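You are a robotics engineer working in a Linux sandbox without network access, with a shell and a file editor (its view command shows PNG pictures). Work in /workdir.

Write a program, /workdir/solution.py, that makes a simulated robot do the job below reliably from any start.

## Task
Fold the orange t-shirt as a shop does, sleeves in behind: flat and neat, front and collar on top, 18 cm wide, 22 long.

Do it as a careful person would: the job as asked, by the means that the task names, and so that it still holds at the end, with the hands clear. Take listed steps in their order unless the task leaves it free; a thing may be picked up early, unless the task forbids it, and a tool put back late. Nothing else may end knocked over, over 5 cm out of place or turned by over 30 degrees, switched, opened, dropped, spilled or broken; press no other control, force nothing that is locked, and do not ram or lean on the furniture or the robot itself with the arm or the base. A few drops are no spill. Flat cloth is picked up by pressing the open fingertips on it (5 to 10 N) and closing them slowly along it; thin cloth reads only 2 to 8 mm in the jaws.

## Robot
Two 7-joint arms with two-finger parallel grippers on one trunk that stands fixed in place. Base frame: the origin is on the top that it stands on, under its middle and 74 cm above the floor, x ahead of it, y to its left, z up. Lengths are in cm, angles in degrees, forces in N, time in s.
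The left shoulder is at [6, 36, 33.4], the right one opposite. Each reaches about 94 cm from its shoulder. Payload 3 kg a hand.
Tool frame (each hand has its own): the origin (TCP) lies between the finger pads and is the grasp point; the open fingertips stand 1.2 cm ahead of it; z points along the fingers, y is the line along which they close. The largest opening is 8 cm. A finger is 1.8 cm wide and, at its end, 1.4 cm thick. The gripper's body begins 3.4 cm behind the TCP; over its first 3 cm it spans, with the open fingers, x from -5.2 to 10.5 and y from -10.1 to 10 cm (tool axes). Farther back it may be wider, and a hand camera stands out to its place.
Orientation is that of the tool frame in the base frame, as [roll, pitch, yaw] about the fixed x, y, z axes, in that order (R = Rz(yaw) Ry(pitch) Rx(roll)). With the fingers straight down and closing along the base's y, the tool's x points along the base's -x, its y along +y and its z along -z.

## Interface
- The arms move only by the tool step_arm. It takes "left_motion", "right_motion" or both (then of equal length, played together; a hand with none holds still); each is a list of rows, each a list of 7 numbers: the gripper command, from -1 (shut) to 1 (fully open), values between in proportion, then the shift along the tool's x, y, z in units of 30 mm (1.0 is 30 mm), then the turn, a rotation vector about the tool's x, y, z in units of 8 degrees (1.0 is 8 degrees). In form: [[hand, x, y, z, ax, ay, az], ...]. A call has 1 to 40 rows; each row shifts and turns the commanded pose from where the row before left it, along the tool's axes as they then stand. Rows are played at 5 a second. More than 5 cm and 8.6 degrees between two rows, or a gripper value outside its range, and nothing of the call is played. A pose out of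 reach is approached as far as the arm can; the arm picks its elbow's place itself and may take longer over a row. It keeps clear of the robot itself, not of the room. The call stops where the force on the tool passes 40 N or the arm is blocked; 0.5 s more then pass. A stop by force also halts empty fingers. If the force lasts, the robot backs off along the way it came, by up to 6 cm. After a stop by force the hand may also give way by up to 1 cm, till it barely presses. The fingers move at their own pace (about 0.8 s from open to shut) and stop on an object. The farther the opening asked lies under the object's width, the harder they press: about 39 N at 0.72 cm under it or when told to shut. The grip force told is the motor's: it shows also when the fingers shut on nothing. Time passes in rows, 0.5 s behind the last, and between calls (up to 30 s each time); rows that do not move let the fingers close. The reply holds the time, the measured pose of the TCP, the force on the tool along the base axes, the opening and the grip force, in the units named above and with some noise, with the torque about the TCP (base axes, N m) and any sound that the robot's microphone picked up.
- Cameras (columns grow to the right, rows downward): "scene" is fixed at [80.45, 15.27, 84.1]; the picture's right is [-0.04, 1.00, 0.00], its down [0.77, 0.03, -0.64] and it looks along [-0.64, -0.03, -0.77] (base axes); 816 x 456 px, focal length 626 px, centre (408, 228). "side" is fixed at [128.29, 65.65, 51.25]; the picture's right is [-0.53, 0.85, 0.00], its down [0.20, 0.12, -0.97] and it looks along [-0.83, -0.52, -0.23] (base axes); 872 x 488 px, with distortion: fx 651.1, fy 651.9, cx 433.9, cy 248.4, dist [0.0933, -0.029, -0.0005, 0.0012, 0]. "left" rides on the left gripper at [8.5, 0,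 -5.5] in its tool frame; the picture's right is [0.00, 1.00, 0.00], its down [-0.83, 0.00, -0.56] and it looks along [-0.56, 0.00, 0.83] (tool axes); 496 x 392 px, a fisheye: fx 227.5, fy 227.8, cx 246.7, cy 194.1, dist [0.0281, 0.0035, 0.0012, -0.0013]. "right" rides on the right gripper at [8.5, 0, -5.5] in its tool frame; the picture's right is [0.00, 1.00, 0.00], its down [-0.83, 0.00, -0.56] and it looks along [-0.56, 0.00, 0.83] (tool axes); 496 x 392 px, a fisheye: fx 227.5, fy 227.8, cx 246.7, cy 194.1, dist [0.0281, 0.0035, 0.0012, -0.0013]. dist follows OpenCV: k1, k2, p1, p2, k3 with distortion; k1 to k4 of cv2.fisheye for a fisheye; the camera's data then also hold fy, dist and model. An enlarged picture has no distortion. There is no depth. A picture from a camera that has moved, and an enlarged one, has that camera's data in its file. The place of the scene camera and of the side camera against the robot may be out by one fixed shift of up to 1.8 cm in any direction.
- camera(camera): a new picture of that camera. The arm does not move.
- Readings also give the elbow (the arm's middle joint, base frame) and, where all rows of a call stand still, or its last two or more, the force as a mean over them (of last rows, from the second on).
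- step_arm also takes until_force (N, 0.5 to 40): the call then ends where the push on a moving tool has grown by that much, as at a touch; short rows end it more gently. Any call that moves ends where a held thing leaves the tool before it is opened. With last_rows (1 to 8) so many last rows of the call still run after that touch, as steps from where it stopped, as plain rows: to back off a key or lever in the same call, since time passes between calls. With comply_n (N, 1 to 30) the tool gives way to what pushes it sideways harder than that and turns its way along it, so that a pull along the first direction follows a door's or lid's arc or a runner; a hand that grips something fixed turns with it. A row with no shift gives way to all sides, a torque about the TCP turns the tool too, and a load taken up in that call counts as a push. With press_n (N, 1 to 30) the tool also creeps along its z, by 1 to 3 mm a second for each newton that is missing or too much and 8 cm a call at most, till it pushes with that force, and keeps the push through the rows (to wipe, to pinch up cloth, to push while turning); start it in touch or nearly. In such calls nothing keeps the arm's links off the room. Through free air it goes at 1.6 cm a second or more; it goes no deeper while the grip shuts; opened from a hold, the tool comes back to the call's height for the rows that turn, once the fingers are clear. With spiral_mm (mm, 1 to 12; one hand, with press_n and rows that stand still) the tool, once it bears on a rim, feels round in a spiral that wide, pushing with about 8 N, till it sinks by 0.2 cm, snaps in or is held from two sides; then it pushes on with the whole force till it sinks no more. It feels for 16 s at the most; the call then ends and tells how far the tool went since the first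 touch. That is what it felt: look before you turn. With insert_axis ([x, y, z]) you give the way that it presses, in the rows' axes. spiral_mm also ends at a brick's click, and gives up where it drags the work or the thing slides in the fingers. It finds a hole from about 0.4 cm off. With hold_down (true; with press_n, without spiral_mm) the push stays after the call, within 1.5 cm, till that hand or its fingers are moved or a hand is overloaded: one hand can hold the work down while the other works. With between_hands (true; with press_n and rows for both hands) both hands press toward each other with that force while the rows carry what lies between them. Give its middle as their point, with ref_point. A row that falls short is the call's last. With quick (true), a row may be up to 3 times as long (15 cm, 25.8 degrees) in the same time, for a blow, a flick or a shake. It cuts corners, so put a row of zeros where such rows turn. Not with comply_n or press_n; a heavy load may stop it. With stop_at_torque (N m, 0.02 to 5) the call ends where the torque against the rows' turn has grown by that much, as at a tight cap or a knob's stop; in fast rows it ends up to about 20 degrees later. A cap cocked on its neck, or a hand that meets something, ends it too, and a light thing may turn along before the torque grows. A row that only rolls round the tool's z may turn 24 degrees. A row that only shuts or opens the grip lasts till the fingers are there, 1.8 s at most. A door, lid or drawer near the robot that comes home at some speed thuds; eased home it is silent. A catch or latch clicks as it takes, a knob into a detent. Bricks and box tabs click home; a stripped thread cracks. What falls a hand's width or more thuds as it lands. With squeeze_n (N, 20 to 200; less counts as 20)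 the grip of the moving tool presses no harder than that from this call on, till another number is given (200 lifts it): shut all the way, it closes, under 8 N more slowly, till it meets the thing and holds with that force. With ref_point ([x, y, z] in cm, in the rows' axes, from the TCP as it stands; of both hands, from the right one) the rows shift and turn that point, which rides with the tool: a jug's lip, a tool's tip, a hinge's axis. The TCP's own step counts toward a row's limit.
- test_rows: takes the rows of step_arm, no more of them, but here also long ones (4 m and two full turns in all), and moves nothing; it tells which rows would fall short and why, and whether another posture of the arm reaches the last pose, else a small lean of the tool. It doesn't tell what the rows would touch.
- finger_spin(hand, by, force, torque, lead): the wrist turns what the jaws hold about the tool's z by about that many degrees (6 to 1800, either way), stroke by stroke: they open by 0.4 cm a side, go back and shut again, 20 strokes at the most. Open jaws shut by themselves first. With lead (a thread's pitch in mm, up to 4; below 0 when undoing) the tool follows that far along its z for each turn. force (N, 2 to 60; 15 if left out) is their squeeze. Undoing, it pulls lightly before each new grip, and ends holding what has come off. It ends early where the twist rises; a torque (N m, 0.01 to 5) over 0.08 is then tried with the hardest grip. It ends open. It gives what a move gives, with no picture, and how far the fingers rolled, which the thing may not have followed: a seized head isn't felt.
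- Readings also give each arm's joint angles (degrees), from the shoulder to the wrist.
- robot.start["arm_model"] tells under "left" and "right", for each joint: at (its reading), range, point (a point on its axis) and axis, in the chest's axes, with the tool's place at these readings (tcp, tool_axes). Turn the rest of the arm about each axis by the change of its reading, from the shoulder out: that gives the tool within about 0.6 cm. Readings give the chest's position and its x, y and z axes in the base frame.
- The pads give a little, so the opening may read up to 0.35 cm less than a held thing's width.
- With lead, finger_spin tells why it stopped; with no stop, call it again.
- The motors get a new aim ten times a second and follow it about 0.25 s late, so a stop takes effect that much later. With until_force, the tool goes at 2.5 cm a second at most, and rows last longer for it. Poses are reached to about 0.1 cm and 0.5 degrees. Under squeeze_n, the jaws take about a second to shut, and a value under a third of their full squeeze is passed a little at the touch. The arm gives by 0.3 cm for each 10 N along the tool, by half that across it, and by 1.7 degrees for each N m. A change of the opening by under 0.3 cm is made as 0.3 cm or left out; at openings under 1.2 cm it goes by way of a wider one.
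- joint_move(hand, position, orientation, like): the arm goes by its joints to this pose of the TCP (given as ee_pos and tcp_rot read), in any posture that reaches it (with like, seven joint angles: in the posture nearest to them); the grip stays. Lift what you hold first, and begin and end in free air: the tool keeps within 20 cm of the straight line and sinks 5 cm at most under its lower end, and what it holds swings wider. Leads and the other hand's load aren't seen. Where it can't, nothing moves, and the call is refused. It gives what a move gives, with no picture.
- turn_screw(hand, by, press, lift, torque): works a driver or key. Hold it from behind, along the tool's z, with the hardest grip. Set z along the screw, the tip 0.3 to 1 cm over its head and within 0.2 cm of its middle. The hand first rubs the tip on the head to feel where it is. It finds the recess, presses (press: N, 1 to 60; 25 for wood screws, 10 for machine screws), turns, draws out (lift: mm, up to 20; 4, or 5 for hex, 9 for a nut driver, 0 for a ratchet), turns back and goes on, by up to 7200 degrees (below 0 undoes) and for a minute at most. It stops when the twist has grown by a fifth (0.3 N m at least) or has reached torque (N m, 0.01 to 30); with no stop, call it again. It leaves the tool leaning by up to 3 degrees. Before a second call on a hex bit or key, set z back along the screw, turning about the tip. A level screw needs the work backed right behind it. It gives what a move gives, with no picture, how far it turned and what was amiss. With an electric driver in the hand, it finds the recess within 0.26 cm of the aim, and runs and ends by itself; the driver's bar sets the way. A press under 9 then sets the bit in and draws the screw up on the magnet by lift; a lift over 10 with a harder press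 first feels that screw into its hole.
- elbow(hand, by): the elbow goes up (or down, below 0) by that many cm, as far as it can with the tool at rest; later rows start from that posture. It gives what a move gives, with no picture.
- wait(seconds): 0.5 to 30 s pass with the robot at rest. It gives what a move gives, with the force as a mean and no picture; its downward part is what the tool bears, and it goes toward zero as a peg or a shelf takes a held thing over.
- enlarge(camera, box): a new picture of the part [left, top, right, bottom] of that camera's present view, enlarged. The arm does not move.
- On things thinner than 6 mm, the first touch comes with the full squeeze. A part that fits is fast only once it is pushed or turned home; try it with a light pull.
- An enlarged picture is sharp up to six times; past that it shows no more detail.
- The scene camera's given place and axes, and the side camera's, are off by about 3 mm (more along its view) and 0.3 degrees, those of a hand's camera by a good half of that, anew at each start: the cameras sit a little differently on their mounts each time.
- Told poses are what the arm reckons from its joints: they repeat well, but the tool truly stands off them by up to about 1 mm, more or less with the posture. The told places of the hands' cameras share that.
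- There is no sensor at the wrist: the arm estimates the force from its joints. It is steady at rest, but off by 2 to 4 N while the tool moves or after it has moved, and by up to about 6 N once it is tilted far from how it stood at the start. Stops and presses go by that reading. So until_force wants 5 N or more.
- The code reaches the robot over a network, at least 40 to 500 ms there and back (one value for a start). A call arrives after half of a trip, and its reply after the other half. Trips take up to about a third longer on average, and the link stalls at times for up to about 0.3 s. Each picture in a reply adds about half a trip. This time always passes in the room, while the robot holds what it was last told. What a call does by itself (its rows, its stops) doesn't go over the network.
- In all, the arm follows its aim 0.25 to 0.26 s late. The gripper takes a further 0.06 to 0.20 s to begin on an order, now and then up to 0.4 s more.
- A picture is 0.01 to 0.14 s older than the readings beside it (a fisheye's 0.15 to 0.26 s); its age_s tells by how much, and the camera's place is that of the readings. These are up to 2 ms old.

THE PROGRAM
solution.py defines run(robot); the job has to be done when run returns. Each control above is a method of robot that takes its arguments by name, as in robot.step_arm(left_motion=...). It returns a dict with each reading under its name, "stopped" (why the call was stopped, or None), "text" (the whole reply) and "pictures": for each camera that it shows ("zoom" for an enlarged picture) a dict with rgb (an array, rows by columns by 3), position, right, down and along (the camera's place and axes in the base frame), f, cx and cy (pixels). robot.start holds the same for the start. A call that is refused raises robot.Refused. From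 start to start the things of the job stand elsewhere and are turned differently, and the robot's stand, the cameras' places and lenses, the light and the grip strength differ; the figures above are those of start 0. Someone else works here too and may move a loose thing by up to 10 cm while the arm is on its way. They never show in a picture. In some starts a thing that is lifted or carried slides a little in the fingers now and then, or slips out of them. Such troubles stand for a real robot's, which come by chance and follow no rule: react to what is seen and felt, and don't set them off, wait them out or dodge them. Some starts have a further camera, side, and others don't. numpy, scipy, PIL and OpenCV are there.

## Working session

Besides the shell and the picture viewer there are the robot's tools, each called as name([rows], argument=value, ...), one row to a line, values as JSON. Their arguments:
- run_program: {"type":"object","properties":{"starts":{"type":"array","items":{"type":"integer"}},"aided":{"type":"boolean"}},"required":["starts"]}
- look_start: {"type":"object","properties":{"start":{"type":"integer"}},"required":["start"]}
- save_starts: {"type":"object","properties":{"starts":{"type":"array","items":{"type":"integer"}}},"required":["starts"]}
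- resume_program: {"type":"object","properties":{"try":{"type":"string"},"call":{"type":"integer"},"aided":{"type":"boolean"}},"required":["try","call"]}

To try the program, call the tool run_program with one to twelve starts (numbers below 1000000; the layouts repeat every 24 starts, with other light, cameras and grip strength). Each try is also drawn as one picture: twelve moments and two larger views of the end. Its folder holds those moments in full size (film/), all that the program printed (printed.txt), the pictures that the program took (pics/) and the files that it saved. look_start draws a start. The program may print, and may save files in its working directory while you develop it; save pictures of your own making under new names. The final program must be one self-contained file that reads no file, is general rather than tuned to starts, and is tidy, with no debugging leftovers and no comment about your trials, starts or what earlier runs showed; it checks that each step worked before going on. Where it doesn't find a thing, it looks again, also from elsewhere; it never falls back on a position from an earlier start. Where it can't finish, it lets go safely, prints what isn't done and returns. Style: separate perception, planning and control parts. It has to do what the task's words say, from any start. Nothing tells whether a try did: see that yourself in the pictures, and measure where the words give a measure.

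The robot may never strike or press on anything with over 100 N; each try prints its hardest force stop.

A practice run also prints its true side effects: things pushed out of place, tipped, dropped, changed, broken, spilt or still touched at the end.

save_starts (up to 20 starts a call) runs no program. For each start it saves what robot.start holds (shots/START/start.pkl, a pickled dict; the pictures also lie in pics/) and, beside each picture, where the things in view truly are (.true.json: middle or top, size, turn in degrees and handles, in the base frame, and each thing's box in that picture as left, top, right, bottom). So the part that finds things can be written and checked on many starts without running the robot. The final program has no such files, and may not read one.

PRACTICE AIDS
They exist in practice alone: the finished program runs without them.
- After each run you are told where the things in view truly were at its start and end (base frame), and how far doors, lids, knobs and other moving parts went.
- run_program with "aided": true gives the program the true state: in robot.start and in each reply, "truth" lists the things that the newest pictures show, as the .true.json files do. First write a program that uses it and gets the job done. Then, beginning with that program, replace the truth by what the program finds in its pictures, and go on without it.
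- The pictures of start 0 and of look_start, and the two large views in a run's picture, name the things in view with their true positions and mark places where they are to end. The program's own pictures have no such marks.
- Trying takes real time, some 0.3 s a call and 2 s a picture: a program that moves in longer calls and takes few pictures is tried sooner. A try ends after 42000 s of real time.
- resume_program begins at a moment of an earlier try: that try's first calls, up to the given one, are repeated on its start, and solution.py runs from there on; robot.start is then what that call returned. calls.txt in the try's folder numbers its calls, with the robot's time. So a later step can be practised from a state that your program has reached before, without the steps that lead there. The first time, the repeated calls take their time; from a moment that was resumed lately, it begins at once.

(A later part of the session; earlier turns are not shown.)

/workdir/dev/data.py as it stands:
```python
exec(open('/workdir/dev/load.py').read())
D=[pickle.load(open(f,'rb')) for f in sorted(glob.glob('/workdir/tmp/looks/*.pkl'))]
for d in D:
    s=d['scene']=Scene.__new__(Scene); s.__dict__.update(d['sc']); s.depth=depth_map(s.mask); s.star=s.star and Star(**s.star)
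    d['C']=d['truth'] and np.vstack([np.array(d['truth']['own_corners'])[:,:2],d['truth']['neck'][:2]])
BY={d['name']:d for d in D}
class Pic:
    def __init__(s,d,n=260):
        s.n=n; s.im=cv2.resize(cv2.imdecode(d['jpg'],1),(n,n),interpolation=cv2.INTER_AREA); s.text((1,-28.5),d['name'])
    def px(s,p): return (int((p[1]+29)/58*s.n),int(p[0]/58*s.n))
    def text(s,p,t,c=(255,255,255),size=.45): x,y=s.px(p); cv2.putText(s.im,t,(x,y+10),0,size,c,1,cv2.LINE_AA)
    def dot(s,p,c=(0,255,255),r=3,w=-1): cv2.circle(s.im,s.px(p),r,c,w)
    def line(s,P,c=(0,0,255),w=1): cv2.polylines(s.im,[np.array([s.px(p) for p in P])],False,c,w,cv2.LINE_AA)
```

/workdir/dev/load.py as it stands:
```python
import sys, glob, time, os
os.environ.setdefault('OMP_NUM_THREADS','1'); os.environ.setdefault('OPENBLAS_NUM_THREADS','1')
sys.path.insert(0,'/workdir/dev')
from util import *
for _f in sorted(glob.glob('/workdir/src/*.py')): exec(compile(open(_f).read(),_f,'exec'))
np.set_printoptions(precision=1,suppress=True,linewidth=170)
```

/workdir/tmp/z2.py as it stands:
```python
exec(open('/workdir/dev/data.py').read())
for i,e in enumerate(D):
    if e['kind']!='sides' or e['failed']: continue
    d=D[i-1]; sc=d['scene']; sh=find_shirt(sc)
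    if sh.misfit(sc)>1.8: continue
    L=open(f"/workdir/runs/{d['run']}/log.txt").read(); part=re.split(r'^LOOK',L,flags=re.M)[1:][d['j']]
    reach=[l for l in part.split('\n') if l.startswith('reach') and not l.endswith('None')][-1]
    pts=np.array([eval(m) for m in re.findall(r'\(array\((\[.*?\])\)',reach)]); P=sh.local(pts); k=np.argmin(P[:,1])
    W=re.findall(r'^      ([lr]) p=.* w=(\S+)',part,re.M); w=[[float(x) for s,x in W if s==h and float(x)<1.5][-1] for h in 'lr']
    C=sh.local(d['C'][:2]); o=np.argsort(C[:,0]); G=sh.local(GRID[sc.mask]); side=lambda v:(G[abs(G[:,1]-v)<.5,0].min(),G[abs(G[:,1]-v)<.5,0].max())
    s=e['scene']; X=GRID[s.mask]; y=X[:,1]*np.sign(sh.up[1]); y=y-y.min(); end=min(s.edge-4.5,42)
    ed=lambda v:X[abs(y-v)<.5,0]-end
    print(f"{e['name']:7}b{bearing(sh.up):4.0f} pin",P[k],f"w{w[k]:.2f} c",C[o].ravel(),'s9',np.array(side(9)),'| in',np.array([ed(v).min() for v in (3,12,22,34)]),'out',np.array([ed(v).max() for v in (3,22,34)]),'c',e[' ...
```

run_program(starts=[168,170,171,173,174,176,177,179,181,184,187,190], aided=true)

```text
start 168: the program ran to its end; ended at 411 s after 177 calls; force stops 1, the hardest at 60 N; side effects: child tee on the floor; picture: runs/027_start168/film.png
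truly, at the start (base frame, cm): orange t-shirt middle [18.6, -0.2, 2.8], its own corners (two of the hem, then the upper outer ends) [[20.6, 6.0, 0.2], [11.8, 3.4, 0.2], [9.0, 0.4, 0.1], [27.0, 3.9, 0.1]], the middle of its top edge [16.3, -10.1, 0.2], 21% lying open
truly, at the end (base frame, cm): orange t-shirt middle [31.8, 1.3, -71.9], its own corners (two of the hem, then the upper outer ends) [[37.6, 2.8, -69.9], [35.0, 19.0, -71.4], [31.2, 17.8, -73.4], [35.2, -22.0, -72.8]], the middle of its top edge [31.1, -5.5, -73.3], 33% lying open

start 170: the program ran to its end; ended at 650 s after 276 calls; force stops 0; side effects: child tee is still touched; picture: runs/027_start170/film.png
truly, at the start (base frame, cm): orange t-shirt middle [21.1, -0.8, 2.8], its own corners (two of the hem, then the upper outer ends) [[18.9, -6.9, 0.2], [27.8, -4.7, 0.2], [30.7, -1.9, 0.1], [12.6, -4.6, 0.1]], the middle of its top edge [23.9, 9.0, 0.2], 21% lying open; small screen middle [33.5, -61.0, 11.3], turned -90.0 degrees
truly, at the end (base frame, cm): orange t-shirt middle [35.3, 12.7, 13.5], its own corners (two of the hem, then the upper outer ends) [[36.9, 18.5, 0.2], [24.1, 12.6, 0.4], [36.5, 6.2, 16.6], [37.5, 7.4, 6.4]], the middle of its top edge [37.9, 11.1, 31.4], 15% lying open

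start 171: the program ran to its end; ended at 632 s after 292 calls; force stops 1, the hardest at 55 N; side effects: none; picture: runs/027_start171/film.png
truly, at the start (base frame, cm): orange t-shirt middle [18.3, 10.7, 2.8], its own corners (two of the hem, then the upper outer ends) [[18.1, 17.2, 0.2], [10.6, 11.8, 0.2], [9.0, 8.1, 0.1], [24.8, 17.4, 0.1]], the middle of its top edge [19.4, 0.5, 0.2], 20% lying open
truly, at the end (base frame, cm): orange t-shirt middle [28.6, 2.5, 0.5], its own corners (two of the hem, then the upper outer ends) [[38.7, 25.6, 0.2], [12.6, 22.6, 1.9], [15.8, -11.6, 1.5], [44.3, -3.0, 0.1]], the middle of its top edge [29.4, -15.8, 0.2], 85% lying open

start 173: the program ran to its end; ended at 664 s after 280 calls; force stops 0; side effects: none; picture: runs/027_start173/film.png
truly, at the start (base frame, cm): orange t-shirt middle [19.9, 5.1, 2.8], its own corners (two of the hem, then the upper outer ends) [[23.4, 10.7, 0.2], [14.2, 10.4, 0.2], [10.7, 8.3, 0.1], [29.0, 7.0, 0.1]], the middle of its top edge [15.1, -3.8, 0.2], 20% lying open
truly, at the end (base frame, cm): orange t-shirt middle [33.4, 5.0, 1.9], its own corners (two of the hem, then the upper outer ends) [[27.3, 5.3, 0.1], [38.2, 7.6, 0.1], [28.8, 10.4, 1.2], [37.5, 7.5, 3.0]], the middle of its top edge [34.8, 15.2, 0.5], 25% lying open

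start 174: the program ran to its end; ended at 645 s after 302 calls; force stops 0; side effects: none; picture: runs/027_start174/film.png
truly, at the start (base frame, cm): orange t-shirt middle [18.4, 8.0, 2.8], its own corners (two of the hem, then the upper outer ends) [[19.3, 14.5, 0.2], [11.0, 10.5, 0.2], [8.8, 7.1, 0.1], [25.9, 13.5, 0.1]], the middle of its top edge [17.7, -2.1, 0.2], 20% lying open
truly, at the end (base frame, cm): orange t-shirt middle [34.4, 0.4, 1.3], its own corners (two of the hem, then the upper outer ends) [[21.9, -18.7, 0.4], [37.5, -16.3, 1.5], [38.7, 7.3, 0.1], [18.4, 7.6, 1.9]], the middle of its top edge [40.4, 18.3, 0.3], 51% lying open

start 176: the program ran to its end; ended at 659 s after 300 calls; force stops 0; side effects: none; picture: runs/027_start176/film.png
truly, at the start (base frame, cm): orange t-shirt middle [20.1, 8.9, 2.8], its own corners (two of the hem, then the upper outer ends) [[24.0, 14.2, 0.2], [14.8, 14.5, 0.2], [11.2, 12.6, 0.1], [29.4, 10.2, 0.1]], the middle of its top edge [14.8, 0.2, 0.2], 20% lying open
truly, at the end (base frame, cm): orange t-shirt middle [33.6, -6.4, 1.5], its own corners (two of the hem, then the upper outer ends) [[38.7, -14.1, 0.5], [30.7, -12.4, 0.7], [38.5, -11.6, 0.8], [29.2, -10.8, 2.4]], the middle of its top edge [31.1, -18.5, 0.2], 28% lying open

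start 177: the program ran to its end; ended at 655 s after 272 calls; force stops 0; side effects: none; picture: runs/027_start177/film.png
truly, at the start (base frame, cm): orange t-shirt middle [17.9, -0.5, 2.8], its own corners (two of the hem, then the upper outer ends) [[17.5, -7.0, 0.2], [25.4, -2.3, 0.2], [27.4, 1.3, 0.1], [10.8, -6.6, 0.1]], the middle of its top edge [17.7, 9.7, 0.2], 20% lying open; small screen middle [33.5, -61.0, 11.3], turned -90.0 degrees
truly, at the end (base frame, cm): orange t-shirt middle [40.9, -3.2, 0.9], its own corners (two of the hem, then the upper outer ends) [[31.9, -18.2, 0.2], [27.4, 8.6, 0.2], [42.1, 21.6, 0.3], [41.5, -20.1, 0.3]], the middle of its top edge [33.4, -1.8, 0.7], 50% lying open

start 179: the program ran to its end; ended at 754 s after 345 calls; force stops 0; side effects: none; picture: runs/027_start179/film.png
truly, at the start (base frame, cm): orange t-shirt middle [25.6, 4.4, 2.8], its own corners (two of the hem, then the upper outer ends) [[24.8, -2.1, 0.2], [32.9, 2.1, 0.2], [35.1, 5.5, 0.1], [18.1, -1.3, 0.1]], the middle of its top edge [26.0, 14.5, 0.2], 21% lying open
truly, at the end (base frame, cm): orange t-shirt middle [35.3, 7.1, 1.9], its own corners (two of the hem, then the upper outer ends) [[36.9, 14.5, 0.2], [39.6, 12.8, 0.1], [31.6, 13.3, 2.4], [42.8, 10.9, 0.8]], the middle of its top edge [33.4, 18.0, 0.2], 23% lying open

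start 181: the program ran to its end; ended at 681 s after 279 calls; force stops 1, the hardest at 62 N; side effects: none; picture: runs/027_start181/film.png
truly, at the start (base frame, cm): orange t-shirt middle [26.0, 10.3, 2.8], its own corners (two of the hem, then the upper outer ends) [[28.4, 16.4, 0.2], [19.4, 14.4, 0.2], [16.4, 11.7, 0.1], [34.6, 13.9, 0.1]], the middle of its top edge [23.0, 0.6, 0.2], 20% lying open
truly, at the end (base frame, cm): orange t-shirt middle [32.4, -7.8, 1.7], its own corners (two of the hem, then the upper outer ends) [[34.6, -15.4, 0.5], [27.0, -13.7, 0.5], [32.9, -11.2, 0.6], [29.7, -14.1, 2.3]], the middle of its top edge [31.8, -19.4, 0.4], 29% lying open

start 184: the program ran to its end; ended at 711 s after 286 calls; force stops 0; side effects: none; picture: runs/027_start184/film.png
truly, at the start (base frame, cm): orange t-shirt middle [17.4, 7.7, 2.8], its own corners (two of the hem, then the upper outer ends) [[18.4, 14.2, 0.2], [10.1, 10.3, 0.2], [7.8, 6.9, 0.1], [25.0, 13.1, 0.1]], the middle of its top edge [16.6, -2.4, 0.2], 20% lying open
truly, at the end (base frame, cm): orange t-shirt middle [27.9, 7.1, 1.3], its own corners (two of the hem, then the upper outer ends) [[20.0, -17.2, 0.8], [37.3, -9.9, 0.2], [26.9, 14.9, 0.1], [20.8, 9.5, 0.2]], the middle of its top edge [22.3, 23.3, 1.7], 49% lying open

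start 187: the program ran to its end; ended at 616 s after 283 calls; force stops 0; side effects: none; picture: runs/027_start187/film.png
truly, at the start (base frame, cm): orange t-shirt middle [26.2, 4.5, 2.8], its own corners (two of the hem, then the upper outer ends) [[30.3, 9.6, 0.2], [21.2, 10.4, 0.2], [17.5, 8.8, 0.1], [35.5, 5.3, 0.1]], the middle of its top edge [20.3, -3.8, 0.2], 21% lying open
truly, at the end (base frame, cm): orange t-shirt middle [25.8, -8.0, 0.9], its own corners (two of the hem, then the upper outer ends) [[17.0, -23.5, 1.5], [40.9, -23.7, 2.5], [40.0, 3.6, 0.8], [6.6, 1.3, 1.5]], the middle of its top edge [21.5, 8.6, 0.7], 68% lying open

start 190: the program ran to its end; ended at 616 s after 288 calls; force stops 0; side effects: none; picture: runs/027_start190/film.png
truly, at the start (base frame, cm): orange t-shirt middle [23.5, 14.0, 2.8], its own corners (two of the hem, then the upper outer ends) [[20.6, 8.1, 0.2], [29.7, 9.3, 0.2], [32.9, 11.8, 0.1], [14.6, 11.2, 0.1]], the middle of its top edge [27.4, 23.4, 0.2], 21% lying open
truly, at the end (base frame, cm): orange t-shirt middle [30.2, 3.2, 0.8], its own corners (two of the hem, then the upper outer ends) [[39.6, 19.4, 0.3], [19.4, 22.5, 0.1], [18.2, -5.5, 0.2], [40.2, -4.4, 0.1]], the middle of its top edge [30.3, -16.7, 0.2], 73% lying open; small screen middle [33.3, -42.7, 11.3], turned -91.0 degrees
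```

```bash
cd /workdir; for d in runs/027_*; do echo "== $d $(grep VARIANT $d/log.txt)"; grep "NOTE final\|TROUBLE\|NOTE patted\|GiveUp\|Error" $d/log.txt | cut -c1-140; done; (python3 dev/mkdata.py 027 > tmp/o1.txt 2>&1; tail -3 tmp/o1.txt)
```

```text
== runs/027_start168 VARIANT {'HEM_INSET': 0, 'SLACK': 1.5}
TROUBLE step 1 failed: an arm fell short of its goal
NOTE final strip [18.1 40.9] 80 off 0.8 z 4.4 open 0.44 true 0.54
NOTE final packet [18.2 21.5] 83 off 3.5 z 6.4 open 0.25 true 0.5
NOTE patted [18.4 22.5] 5.8
    raise GiveUp("the shirt is not to be seen on the table")
<run_path>.GiveUp: the shirt is not to be seen on the table
== runs/027_start170 VARIANT {'HEM_INSET': 2.7, 'SLACK': 1.5}
NOTE final strip [18.7 41. ] 85 off 0.1 z 3.2 open 0.47 true 0.53
NOTE final packet [18.2 23. ] 87 off 0.1 z 4.8 open 0.27 true 0.54
NOTE patted [18.2 22.6] 4.6
NOTE final strip [16.8 41.1] 87 off 0.8 z 3.8 open 0.44 true 0.49
NOTE final packet [16.5 21.5] 85 off 0.4 z 6.2 open 0.23 true 0.43
== runs/027_start171 VARIANT {'HEM_INSET': 0, 'SLACK': 2.7}
NOTE final strip [16.5 40.7] 89 off 0.5 z 4.6 open 0.44 true 0.57
NOTE final packet [18.2 22.5] 85 off 1.4 z 4.9 open 0.25 true 0.57
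NOTE patted [18.5 22.2] 4.8
== runs/027_start173 VARIANT {'HEM_INSET': 2.7, 'SLACK': 2.7}
NOTE final strip [17.9 42.7] 90 off 1.0 z 2.6 open 0.49 true 0.59
NOTE final packet [19.5 22.2] 85 off 1.5 z 4.4 open 0.28 true 0.62
NOTE patted [19.4 22.8] 4.2
NOTE final strip [19.2 42. ] 84 off 1.0 z 3.0 open 0.5 true 0.59
NOTE final packet [18.2 21.9] 84 off 0.2 z 5.2 open 0.25 true 0.56
== runs/027_start174 VARIANT {'HEM_INSET': 0, 'SLACK': 1.5}
NOTE final strip [17.3 42. ] 91 off 0.5 z 2.8 open 0.5 true 0.6
NOTE final packet [18.1 22. ] 86 off 0.3 z 5.0 open 0.26 true 0.56
NOTE patted [17.9 21.9] 4.8
TROUBLE step 1 failed: there is no cloth between the fingers
TROUBLE step 4 failed: there is no cloth between the fingers
== runs/027_start176 VARIANT {'HEM_INSET': 2.7, 'SLACK': 1.5}
NOTE final strip [16.9 39.5] 82 off 1.6 z 4.9 open 0.4 true 0.4
TROUBLE a crease of the shirt is out of reach
NOTE final strip [18.  41.5] 91 off 0.4 z 3.4 open 0.49 true 0.57
NOTE final packet [20.1 22.4] 83 off 0.5 z 4.9 open 0.28 true 0.53
NOTE patted [20.2 22. ] 4.8
TROUBLE step 3 failed: there is no cloth between the fingers
NOTE final strip [17.5 42.9] 93 off 0.4 z 2.9 open 0.5 true 0.59
NOTE final packet [19.  23.5] 88 off 0.5 z 4.5 open 0.28 true 0.57
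== runs/027_start177 VARIANT {'HEM_INSET': 0, 'SLACK': 2.7}
NOTE final strip [19.7 41.3] 83 off 1.7 z 4.0 open 0.49 true 0.19
NOTE final packet [20.4 22.8] 81 off 3.3 z 4.4 open 0.29 true 0.55
NOTE patted [20.4 22.3] 4.2
== runs/027_start179 VARIANT {'HEM_INSET': 2.7, 'SLACK': 2.7}
TROUBLE step 2 failed: there is no cloth between the fingers
NOTE final strip [17.6 39.3] 82 off 2.0 z 3.9 open 0.41 true 0.55
TROUBLE step 5 failed: the shirt seems to have been moved
NOTE final packet [17.9 22.7] 82 off 3.0 z 5.9 open 0.24 true 0.6
NOTE patted [17.7 24.3] 5.3
NOTE final strip [17.5 42.5] 90 off 0.3 z 3.6 open 0.47 true 0.55
TROUBLE step 6 failed: the shirt seems to have been moved
NOTE final packet [19.7 23. ] 83 off 1.4 z 4.2 open 0.28 true 0.58
NOTE final strip [17.  42.7] 86 off 2.4 z 3.5 open 0.45 true 0.57
TROUBLE step 6 failed: the shirt seems to have been moved
NOTE final packet [16.9 21.4] 87 off 2.4 z 5.1 open 0.23 true 0.57
== runs/027_start181 VARIANT {'HEM_INSET': 0, 'SLACK': 1.5}
NOTE final strip [17.1 42.5] 92 off 0.3 z 2.6 open 0.5 true 0.63
NOTE final packet [18.4 22.2] 87 off 0.2 z 4.3 open 0.27 true 0.6
NOTE patted [18.5 21.1] 4.3
NOTE final strip [17.9 43.7] 90 off 0.4 z 2.8 open 0.52 true 0.62
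NOTE final packet [20.  22.5] 87 off 1.0 z 4.3 open 0.29 true 0.58
== runs/027_start184 VARIANT {'HEM_INSET': 2.7, 'SLACK': 1.5}
TROUBLE step 2 failed: there is no cloth between the fingers
NOTE final strip [17.2 41.7] 85 off 1.4 z 4.0 open 0.42 true 0.58
NOTE final packet [17.3 24.2] 82 off 3.2 z 5.3 open 0.24 true 0.64
NOTE patted [17.7 24.7] 4.9
NOTE final strip [16.9 42.3] 90 off 1.3 z 3.4 open 0.45 true 0.53
TROUBLE step 4 failed: the shirt seems to have been moved
NOTE final packet [17.  24.4] 84 off 1.7 z 4.8 open 0.26 true 0.52
== runs/027_start187 VARIANT {'HEM_INSET': 0, 'SLACK': 2.7}
NOTE final strip [17.4 42.3] 92 off 0.8 z 3.5 open 0.49 true 0.58
NOTE final packet [19.2 23. ] 86 off 1.8 z 4.7 open 0.29 true 0.53
NOTE patted [19.  23.1] 4.3
TROUBLE step 4 failed: stopped in row 10 (left hand): the held thing left the tool; the commanded pose is now the measured one
TROUBLE step 9 failed: there is no cloth between the fingers
== runs/027_start190 VARIANT {'HEM_INSET': 2.7, 'SLACK': 2.7}
NOTE final strip [17.5 41.1] 85 off 0.2 z 4.1 open 0.46 true 0.53
NOTE final packet [17.9 22. ] 90 off 0.1 z 4.9 open 0.27 true 0.57
NOTE patted [17.8 22.7] 4.5
NOTE final strip [18.6 42.7] 75 off 0.7 z 3.7 open 0.45 true 0.6
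TROUBLE with its sides folded the shirt is 18.6 cm wide and 42.7 cm long, and not tidy
```

View /workdir/runs/027_start168/film.png

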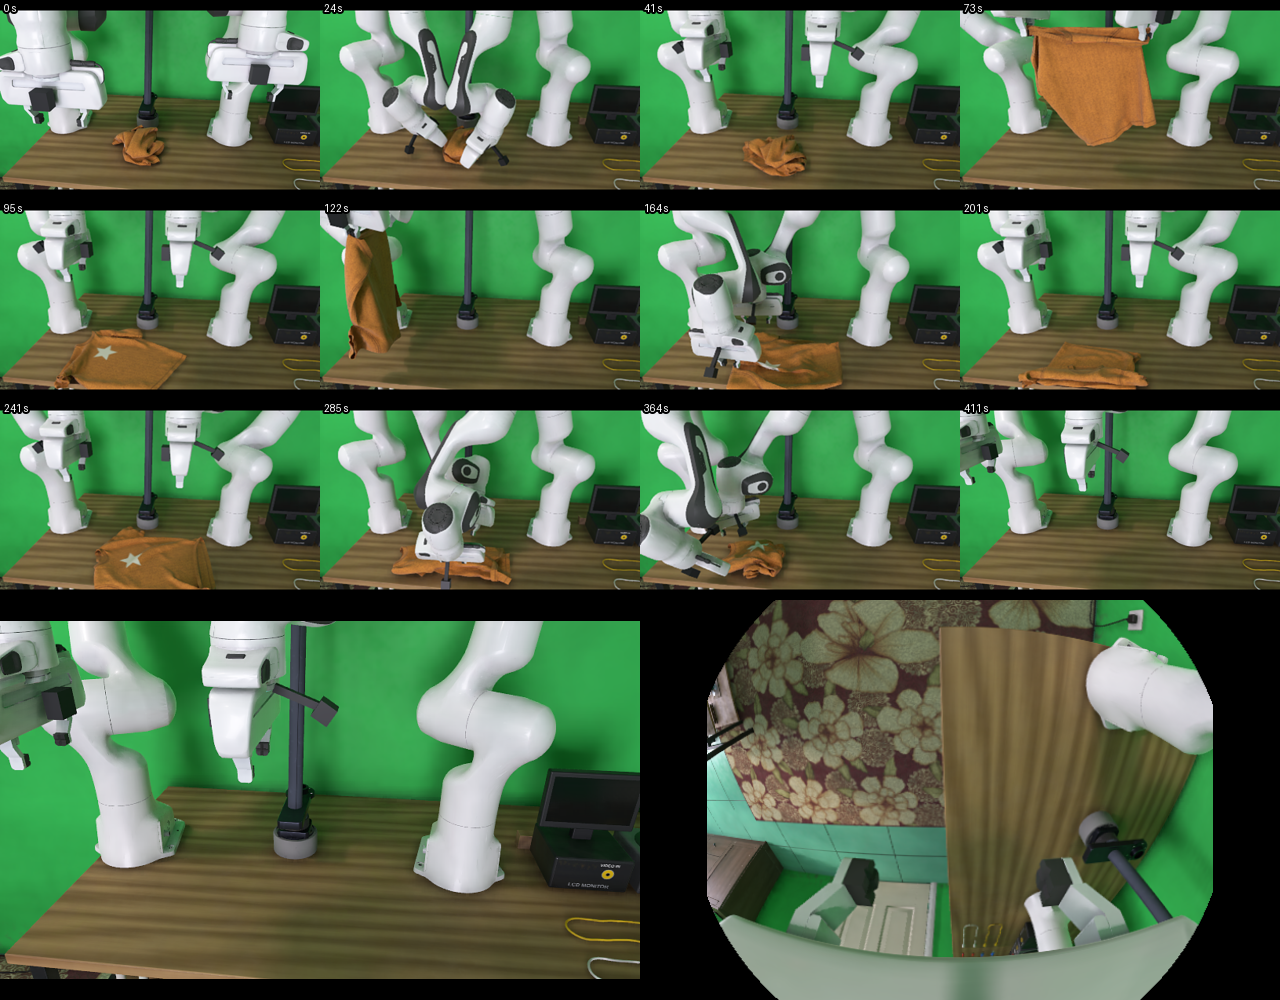

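```bash
cd /workdir && grep -v TRUTH runs/027_start168/log.txt | tail -75 | cut -c1-330 | head -62; cat tmp/z1.py
```

```text
NOTE corners [ 34.4 -17.5  20.  -18.4] None False
STEP hang 1
reach [array([ 33.7, -17. ]), array([ 20.8, -17.9])] 51s (('left', 'right'), 73, 0.63, [(array([ 20.8, -17.9]), 128, 4, 6.1), (array([ 34.2, -15.9]), -111, 24, 7.6)], [array([  22. ,  -16.9,    8.3, -140.6,    8.7,    7.2,   12.5,  -22. ,    1.4, -142.6,   16.2,   13.5]), array([ 38.8, -17.6,   6.8, -20.4,  35.2, -13.1,  36.5, -
  #155 step_arm {'left_motion': 17, 'right_motion': 17} t=364.4 real=22 T=3409 stop=None
      l p=[22.09, -16.78, 9.53] F=[-0.9, 0.9, 0.1] w=6.1 q=[61, 23, 11, 129, 16, 25, -84]
      r p=[39.44, -17.77, 7.81] F=[-1.4, 0.6, 4.2] w=7.6 q=[25, 18, -6, 138, 29, 59, 17]
  #156 camera {'camera': 'left'} t=None real=1 T=3410 stop=None
  #157 camera {'camera': 'right'} t=None real=1 T=3411 stop=None
  #158 step_arm {'left_motion': 6, 'right_motion': 6} t=367.3 real=17 T=3428 stop=None
      l p=[20.27, -18.35, 1.57] F=[-1.8, 1.2, 2.6] w=6.1 q=[64, 35, 10, 124, 16, 17, -83]
      r p=[34.11, -15.86, 1.66] F=[-1.1, 0.7, 2.8] w=7.6 q=[27, 24, -1, 143, 38, 48, 12]
  #159 step_arm {'left_motion': 3, 'right_motion': 3} t=373.4 real=125 T=3554 stop=None
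      l p=[20.28, -18.33, 2.33] F=[-2.6, 0.0, -1.4] w=0.6 q=[64, 34, 10, 125, 16, 18, -83]
      r p=[34.12, -15.87, 2.54] F=[-1.7, 1.0, 1.6] w=0.38 q=[27, 22, -1, 144, 37, 48, 13]
  #160 step_arm {'left_motion': 19, 'right_motion': 19} t=378.0 real=100 T=3654 stop=None
      l p=[33.15, 5.98, 47.11] F=[-1.1, 0.8, -1.0] w=0.5 q=[62, -14, -8, 111, -10, 104, -194]
      r p=[33.46, -7.3, 46.51] F=[-3.0, 0.6, 2.5] w=0.38 q=[20, -34, -1, 146, 68, 83, 106]
  #161 step_arm {'left_motion': 38, 'right_motion': 38, 'until_force': 5} t=380.3 real=48 T=3702 stop=stopped in row 7 (left hand): the force on the tool changed by as much as was asked; the commanded pose now lies on the row's line, as far along as the tool got
      l p=[33.19, 7.95, 47.12] F=[-1.5, -3.8, 0.0] w=0.5 q=[61, -16, -8, 114, -11, 104, -195]
      r p=[33.35, -9.31, 46.45] F=[-3.0, 4.3, 2.0] w=0.38 q=[19, -35, -3, 147, 66, 86, 106]
NOTE width 16.182811221929462 limit 42.5
  #162 step_arm {'left_motion': 34, 'right_motion': 34} t=389.6 real=181 T=3885 stop=None
      l p=[34.93, 7.98, 2.65] F=[-2.3, -4.2, 3.0] w=0.5 q=[55, 20, -7, 149, 35, 16, -197]
      r p=[35.24, -8.47, 2.64] F=[0.1, 1.5, 5.6] w=0.38 q=[0, 25, 37, 149, 45, 16, 93]
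  #163 step_arm {'left_motion': 1, 'right_motion': 1} t=391.0 real=33 T=3918 stop=None
      l p=[34.91, 8.08, 2.54] F=[-1.9, -1.1, 0.3] w=3.48 q=[55, 20, -8, 149, 34, 16, -196]
      r p=[35.28, -8.52, 2.78] F=[-1.5, 0.9, 10.1] w=3.42 q=[0, 25, 37, 149, 45, 16, 93]
  #164 step_arm {'left_motion': 3, 'right_motion': 3} t=392.4 real=24 T=3942 stop=None
      l p=[37.83, 8.31, 9.45] F=[-0.8, 1.3, -1.4] w=3.5 q=[57, 9, -16, 149, 19, 27, -186]
      r p=[38.79, -9.99, 9.09] F=[0.4, 0.2, 1.3] w=3.48 q=[-1, 12, 33, 148, 40, 31, 98]
  #165 step_arm {'left_motion': 28, 'right_motion': 28} t=398.8 real=26 T=3968 stop=None
      l p=[33.01, 14.99, 36.18] F=[-0.8, 0.9, -1.1] w=8.0 q=[35, -39, 2, 150, 2, 68, -54]
      r p=[33.08, -15.08, 36.18] F=[0.1, 0.4, -0.6] w=7.95 q=[18, -41, 17, 150, 12, 70, -63]
  #166 joint_move {'hand': 'right'} t=400.3 real=1 T=3969 stop=None
      r p=[33.03, -15.01, 36.24] F=[-0.6, 0.5, 1.6] w=7.95 q=[38, -39, 0, 150, 0, 69, -52]
  #167 camera {'camera': 'left'} t=None real=1 T=3970 stop=None
  #168 camera {'camera': 'right'} t=None real=1 T=3970 stop=None
  #169 camera {'camera': 'left'} t=None real=1 T=3971 stop=None
  #170 camera {'camera': 'right'} t=None real=1 T=3972 stop=None
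  #171 step_arm {'left_motion': 4, 'right_motion': 4} t=404.3 real=2 T=3974 stop=None
      l p=[36.89, 29.07, 36.18] F=[-0.8, -1.7, -0.2] w=8.0 q=[26, -45, -11, 153, -9, 72, -69]
      r p=[37.04, -1.08, 36.15] F=[-1.1, 0.3, 0.7] w=7.95 q=[41, -15, 7, 131, 2, 64, -43]
  #172 camera {'camera': 'left'} t=None real=1 T=3975 stop=None
  #173 camera {'camera': 'right'} t=None real=1 T=3976 stop=None
  #174 step_arm {'left_motion': 5, 'right_motion': 5} t=407.8 real=2 T=3978 stop=None
      l p=[32.94, 15.03, 36.14] F=[-0.6, 2.2, 0.4] w=8.0 q=[35, -39, 2, 150, 2, 69, -53]
      r p=[32.99, -14.94, 36.15] F=[0.3, 1.1, 1.6] w=7.95 q=[37, -39, 1, 150, 0, 68, -52]
  #175 step_arm {'left_motion': 4, 'right_motion': 4} t=410.2 real=2 T=3980 stop=None
      l p=[36.89, 1.18, 36.13] F=[-1.2, 0.8, -0.7] w=8.0 q=[38, -16, 10, 131, 3, 65, -44]
      r p=[36.95, -28.92, 36.18] F=[0.1, 0.6, 0.4] w=7.95 q=[28, -45, -13, 153, -9, 71, -68]
  #176 camera {'camera': 'left'} t=None real=1 T=3981 stop=None
  #177 camera {'camera': 'right'} t=None real=1 T=3982 stop=None
Traceback (most recent call last):
  File "solution.py", line 1513, in run
    log('NOTE done', job.again() if AGAIN else job.finish())
                     ~~~~~~~~~^^
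  File "solution.py", line 1505, in again
    self.spread_out(); self.fold_in_half(self.fold_sides()); self.steps = 0
    ~~~~~~~~~~~~~~~^^
  File "solution.py", line 1365, in spread_out
    self.hang_once()
    ~~~~~~~~~~~~~~^^
exec(open('/workdir/dev/data.py').read())
ims=[]
for i,d in enumerate(D):
    if not d['run'].startswith(sys.argv[1]) or d['kind']!=sys.argv[2] or d['failed']: continue
    sc=d['scene']; b=find_bounds(sc,[0,np.sign((d['C'][4]-sc.centre)[1])]); src=cv2.imdecode(d['jpg'],1)
    w,h=(50,26) if sys.argv[2]=='sides' else (32,29); k=7.8 if sys.argv[2]=='sides' else 8
    y,x=np.meshgrid(sc.centre[1]+np.linspace(-w/2,w/2,int(w*k)),sc.centre[0]+np.linspace(-h/2,h/2,int(h*k)))
    im=cv2.remap(src,np.float32((y+29)*8),np.float32(x*8),1)
    px=lambda q:np.int32((q-sc.centre+[h/2,w/2])[...,::-1]*k)
    cv2.polylines(im,[px(sc.outline)],True,(255,255,0),1)
    for c in d['C'][:2]: cv2.circle(im,tuple(px(c).tolist()),3,(0,255,0),-1)
    cv2.putText(im,f"{d['name']} {b.width:.1f}x{b.length:.1f} z{d['truth']['top_z']}",(2,14),0,.45,(255,255,255),1); ims.append(im)
tile(ims,4 if sys.argv[2]=='sides' else 6,'/workdir/tmp/s.jpg')
```

```bash
cd /workdir && python3 tmp/z1.py 027 sides && cp tmp/s.jpg tmp/strips027.jpg && python3 tmp/z1.py 027 halve && cp tmp/s.jpg tmp/packets027.jpg; python3 tmp/z2.py | grep "^1[6-9][0-9]" | grep -v "^16[125]" | cut -c1-170
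```

```text
168:6  b -84 pin [8.3 4.8] w0.20 c [-14.    2.9  14.6   6.5] s9 [-13.7  15.7] | in [-17.6 -17.4 -16.1 -13.6] out [-0.9 -1.6  0.4] c [-12.7  -1.1]
170:3  b  88 pin [8.3 7.4] w0.31 c [-14.6   2.7  14.2   2.9] s9 [-14.8  14.3] | in [-16.  -16.2 -15.2 -14.2] out [2.2 0.2 0.5] c [-9.9 -1.2]
170:12 b -82 pin [8.3 7.9] w0.25 c [-14.5   2.6  14.6   5.1] s9 [-14.9  13.4] | in [-14.2 -14.8 -15.5 -15. ] out [ 0.5 -0.8  1. ] c [-5.5 -5.4]
171:7  b -92 pin [8.3 8.7] w0.35 c [-13.6   9.   15.7   7.3] s9 [-14.4  14.6] | in [-13.8 -14.2 -14.5 -14.2] out [0.8 1.2 1.2] c [-14.8   3.4]
173:4  b 100 pin [8.3 7.2] w0.28 c [-15.6   6.9  13.2   1.3] s9 [-15.5  13.7] | in [-16.2 -15.8 -15.  -14.2] out [1.2 1.5 1.8] c [-8. -2.]
173:13 b  91 pin [8.3 6.2] w0.31 c [-11.8   1.4  14.    4.7] s9 [-12.4  15.6] | in [-17.5 -17.5 -15.8 -14.8] out [1.2 0.8 0.8] c [-13.9  -3.6]
174:9  b -89 pin [8.3 5. ] w0.24 c [-12.9   3.1  16.9   2.4] s9 [-13.8  15.9] | in [-15.8 -15.8 -15.2 -14.8] out [0.8 1.  1. ] c [-11.1  -4.8]
176:4  b -89 pin [ 8.3 10.9] w0.27 c [-10.7   6.7  16.5   5.2] s9 [-12.6  14.9] | in [-14.  -15.  -15.5 -15. ] out [ 0.2 -2.5  1. ] c [-8.  -9.6]
176:7  b -94 pin [ 8.3 11.9] w0.42 c [-14.4   5.7  10.5   2.1] s9 [-15.5  12.3] | in [-15.8 -15.5 -15.2 -15.2] out [2.  1.5 1. ] c [-8.6  1.9]
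176:14 b -94 pin [8.3 6. ] w0.34 c [-13.9   3.3  12.1   1.2] s9 [-15.8  14.3] | in [-15.  -15.  -15.5 -15.5] out [1.5 1.2 1.2] c [-8.6 -3.8]
177:7  b  78 pin [8.3 8.5] w0.33 c [-11.5   4.9  10.2   4.8] s9 [-13.3  13.5] | in [-17.5 -16.8 -15.8 -14. ] out [1.5 1.2 1.2] c [-9.2 -0.5]
179:4  b -87 pin [8.3 9.7] w0.25 c [-14.8   6.9  15.    9.8] s9 [-13.8  15.3] | in [-14.5 -14.5 -13.5 -12.5] out [1.2 0.8 1.2] c [-12.6  -4. ]
179:11 b -89 pin [8.3 7. ] w0.34 c [-14.5   7.3  14.7   4.1] s9 [-14.   15.3] | in [-14.2 -15.2 -15.2 -15. ] out [0.5 1.  0.8] c [-8.9 -3.2]
179:18 b  88 pin [8.3 7.5] w0.33 c [-14.8   2.   14.7   2. ] s9 [-15.   14.7] | in [-13.8 -14.2 -14.5 -14. ] out [ 1.5 -0.2  1.5] c [-5. -4.]
181:6  b -90 pin [8.3 4.3] w0.48 c [-12.7   2.2  16.4   2.7] s9 [-14.3  14.9] | in [-15.  -15.2 -15.5 -15. ] out [0.8 1.2 0.8] c [-10.5  -5.6]
181:13 b -86 pin [8.3 5.5] w0.32 c [-13.    2.2  15.8   3. ] s9 [-14.   15.6] | in [-15.  -15.8 -15.8 -16. ] out [1. 1. 1.] c [-10.1  -5.6]
184:8  b -83 pin [8.3 7.7] w0.46 c [-14.8   7.7  10.9   3.5] s9 [-14.2  13.7] | in [-14.2 -14.5 -14.8 -13.5] out [1.8 0.2 0.8] c [-8.4  0.9]
184:12 b  94 pin [8.3 6.9] w0.35 c [-16.4   3.6  13.1   1.9] s9 [-15.9  13.7] | in [-14.8 -14.8 -14.  -13.5] out [1.5 1.8 2. ] c [-8.2 -4. ]
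187:3  b -89 pin [8.3 5. ] w0.36 c [-15.4   3.8  14.8   4.9] s9 [-14.9  15.9] | in [-15.8 -15.5 -15.2 -15.2] out [0.5 1.  1.5] c [-10.2  -0.8]
190:6  b -88 pin [8.3 8.7] w0.22 c [-13.9   1.4  14.4   1.9] s9 [-14.6  15.2] | in [-11.8 -15.  -15.8 -15. ] out [1.  0.5 1.2] c [-7.6 -4.7]
190:12 b -91 pin [8.3 8.7] w0.22 c [-14.7   4.2  16.3   3.3] s9 [-15.4  15.1] | in [-12.5 -14.2 -15.5 -13. ] out [0.2 0.2 1. ] c [-2.8 -7.5]
```

View /workdir/tmp/strips027.jpg

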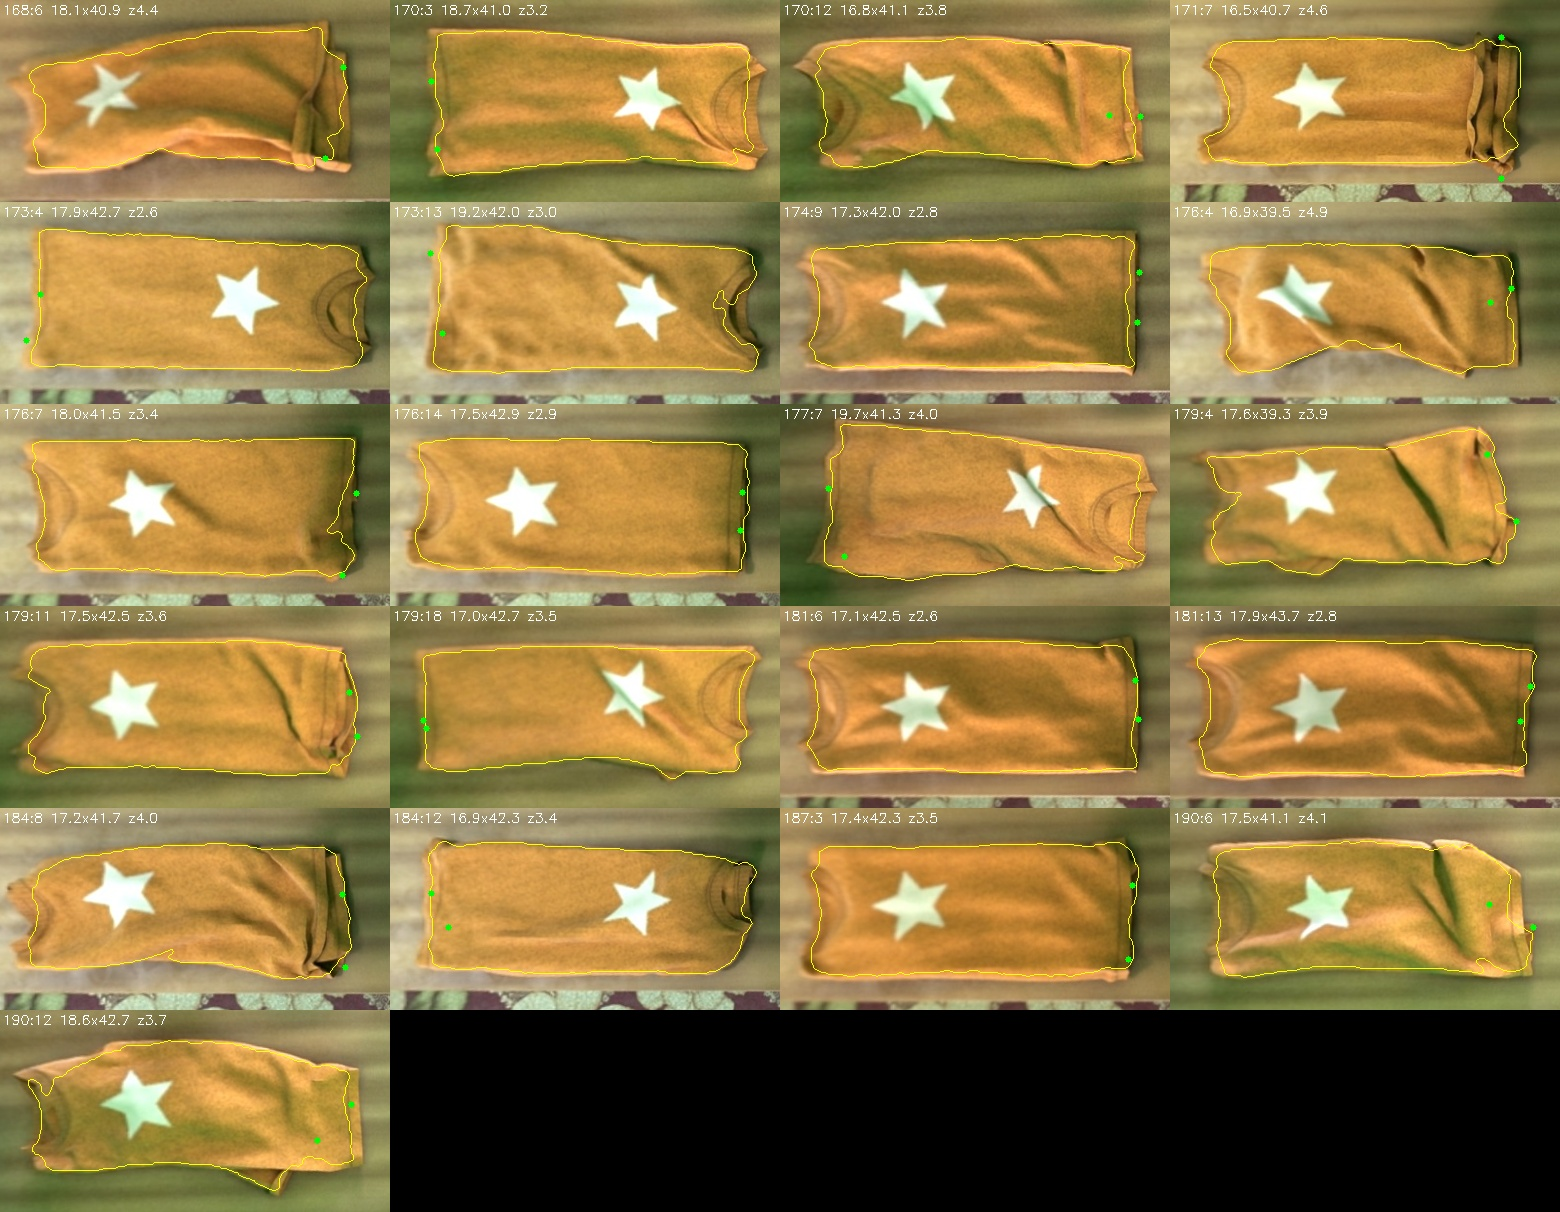

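View /workdir/tmp/packets027.jpg

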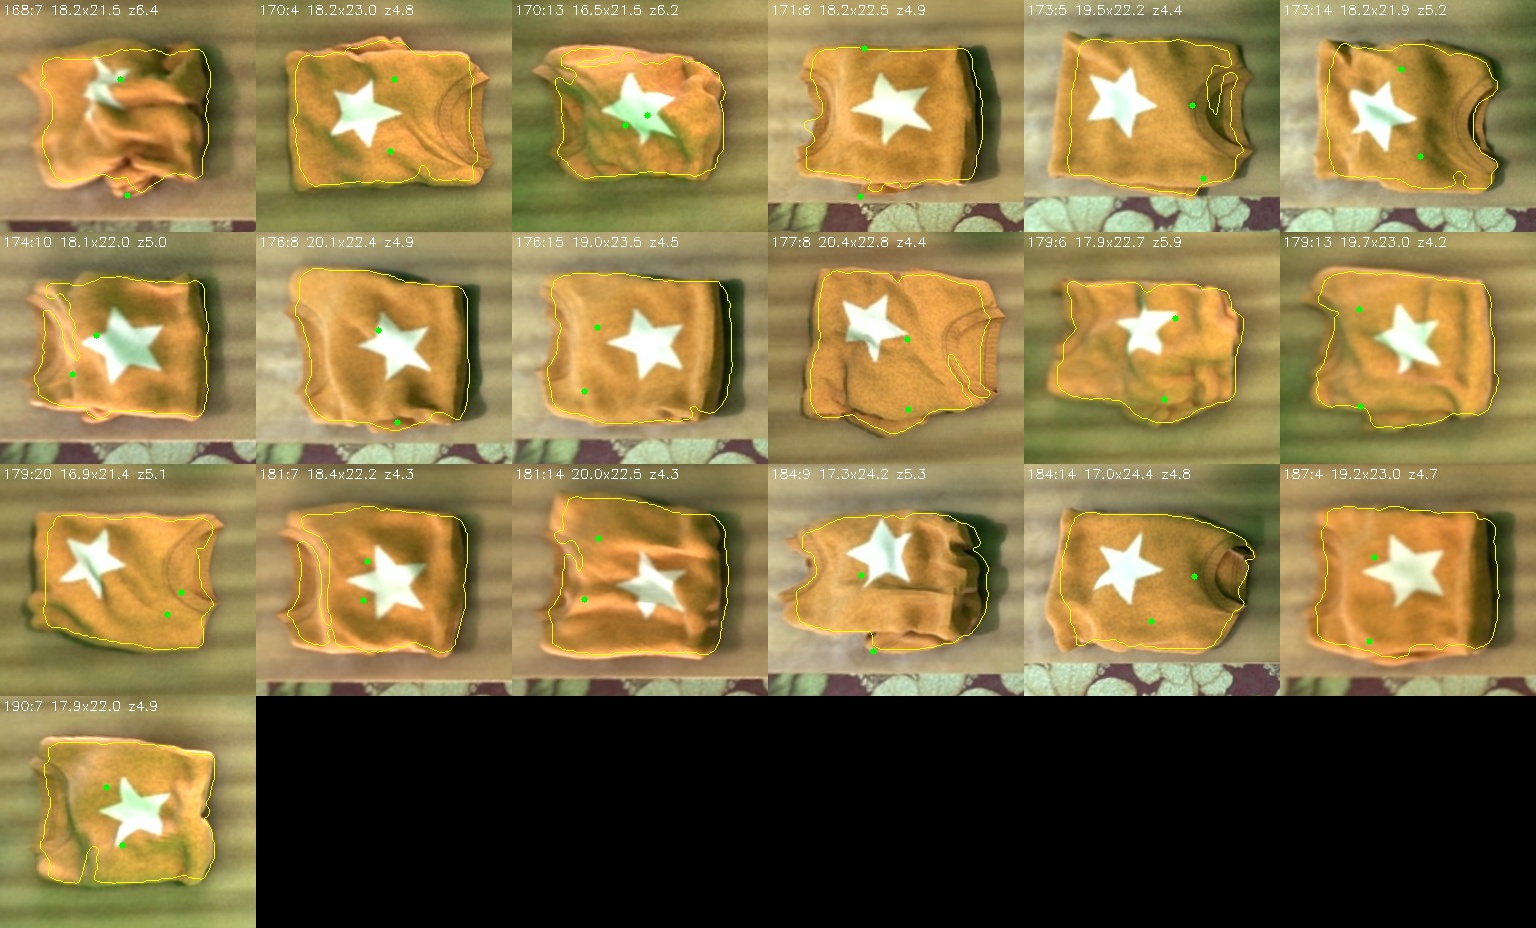

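```bash
cd /workdir; cat tmp/y2.py; python3 tmp/y2.py 027 | cut -c1-150
```

```text
exec(open('/workdir/dev/data.py').read())
for run in sorted({d['run'] for d in D if d['run'].startswith(sys.argv[1])}):
    L=open(f'/workdir/runs/{run}/log.txt').read(); parts=re.split(r'^LOOK',L,flags=re.M)[1:]; R=[d for d in D if d['run']==run]; out=[]
    for j,(d,e) in enumerate(zip(R,R[1:])):
        reach=[l for l in parts[j].split('\n') if l.startswith('reach') and not l.endswith('None')]
        if not reach or d['C'] is None: continue
        pts=[np.array(eval(m)) for m in re.findall(r'\(array\((\[.*?\])\)',reach[-1])]; d['pts']=pts
        lab=''.join('12ABN'[np.argmin(norm(d['C']-p))] if norm(d['C']-p).min()<6 else '12abn'[np.argmin(norm(d['C']-p))].replace('1','i').replace('2','j') if norm(d['C']-p).min()<11 else '.' for p in pts)
        sc=e['scene']; C=e['C']; hand=np.sign(left_of(C[1]-C[0])@(sc.centre-C[0]))
        w=e['last'] and e['last']['width']; w='' if e['failed'] or e['kind'] not in('hem','tips') else w[:2]
        out.append(f"{j}:{e['kind'][0] if e['kind']!='trail' else 'R'}{'!' if e['failed'] else ''}[{lab}]{w}{'' if e['failed'] or e['kind'] not in ('hem','tips') else 'x' if e['last']['way'][0] else 'y'}>{sc.area/100:.0f}{'*' if sc.face_up else ''}")
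    print(run[9:],' '.join(out))
168 0:t![BN]>4 1:t[BN]30y>11* 2:h[12]19y>10* 3:t[AB]36x>7 4:h[21]Noy>12* 5:s[in]>6* 6:h[..]>3*
170 0:t[NB]26y>9* 1:h[21]Noy>13* 2:s[nj]>6* 3:h[..]>4* 4:t[BA]14y>6* 5:t[n2]Nox>7* 6:h[1j]21y>11* 7:t[nB]33x>10 8:h[21]Noy>11* 9:t[BA]Nox>10* 10:h[12]
171 0:t[2N]25y>4* 1:t[1B]33x>9* 2:t[aB]36x>6* 3:h[21]Noy>12* 4:t[AB]36x>8 5:h[21]Noy>12* 6:s[iB]>6* 7:h[..]>3* 8:t[21]14y>7* 9:h[12]22y>11* 10:t[An]34
173 0:t[BN]31y>11* 1:t[BA]Nox>6* 2:h[12]Noy>12* 3:s[nj]>7* 4:h[.a]>4* 5:t[2N]13y>5* 6:t[.1]13y>5 7:t[A.]40x>5* 8:t[ni]23y>10* 9:h[12]24y>11* 10:t[AB]N
174 0:t[BN]26y>7* 1:h[1j]24y>10* 2:t[nB]33x>9 3:h[2i]15y>9* 4:t[AB]37x>7 5:h[21]Noy>11* 6:t[BA]36x>8* 7:h[12]Noy>13* 8:s[ib]>7* 9:h[..]>3* 10:t![B1]>3
176 0:t[BN]29y>10* 1:t[AB]36x>6* 2:h[21]Noy>12* 3:s[ib]>5* 4:t[nn]14y>8* 5:h[12]25y>12* 6:s[in]>7* 7:h[..]>4* 8:t[ba]18y>9* 9:h[12]21y>12* 10:t![A.]>3
177 0:t[NB]24y>4 1:t[A1]Nox>7* 2:t[NB]25y>11* 3:h[12]18y>9* 4:t[Ba]40x>10* 5:h[12]Noy>12* 6:s[n2]>7* 7:h[..]>4* 8:t[Ba]15y>9* 9:h[12]21y>11* 10:t[AB]3
179 0:t[NB]31x>9 1:h![21]>9 2:h[21]Noy>12* 3:s[ib]>6* 4:h![..]>6* 5:h[..]>3* 6:t[Nn]12y>7* 7:h[12]26y>12* 8:t[Ab]Nox>10 9:h[21]Noy>13* 10:s[in]>7* 11:
181 0:t[B2]34x>4 1:t[NA]20y>10 2:h[j1]25y>10* 3:t[Ba]40x>9 4:h[12]Noy>13* 5:s[ib]>7* 6:h[.a]>3* 7:t[BA]14y>3* 8:t[.N]21y>6* 9:t[iB]23y>9* 10:t[BA]Nox>
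184 0:t[BN]26y>7* 1:h![1j]>4 2:t[A2]40x>8* 3:t[AB]Nox>8 4:h[21]22y>10* 5:t[aB]37x>7 6:h[21]Noy>12* 7:s[1b]>6* 8:h[..]>3* 9:t[NA]10y>8* 10:h[12]Noy>13*
187 0:t[BN]26y>10* 1:h[12]Noy>13* 2:s[in]>7* 3:h[..]>4* 4:t[j1]15y>8* 5:h[12]24y>11* 6:t[An]35x>9 7:h![21]>3 8:t[Aj]34x>6* 9:h[21]28y>11 10:h[21]25y>9
190 0:t[NB]29y>10* 1:t[Ab]Nox>8* 2:h[21]Noy>12* 3:t[BA]Nox>11* 4:h[12]Noy>13* 5:s[ib]>6* 6:h[..]>3* 7:t[aB]15y>8* 8:h[12]25y>11* 9:t[An]27y>11* 10:h[1
```

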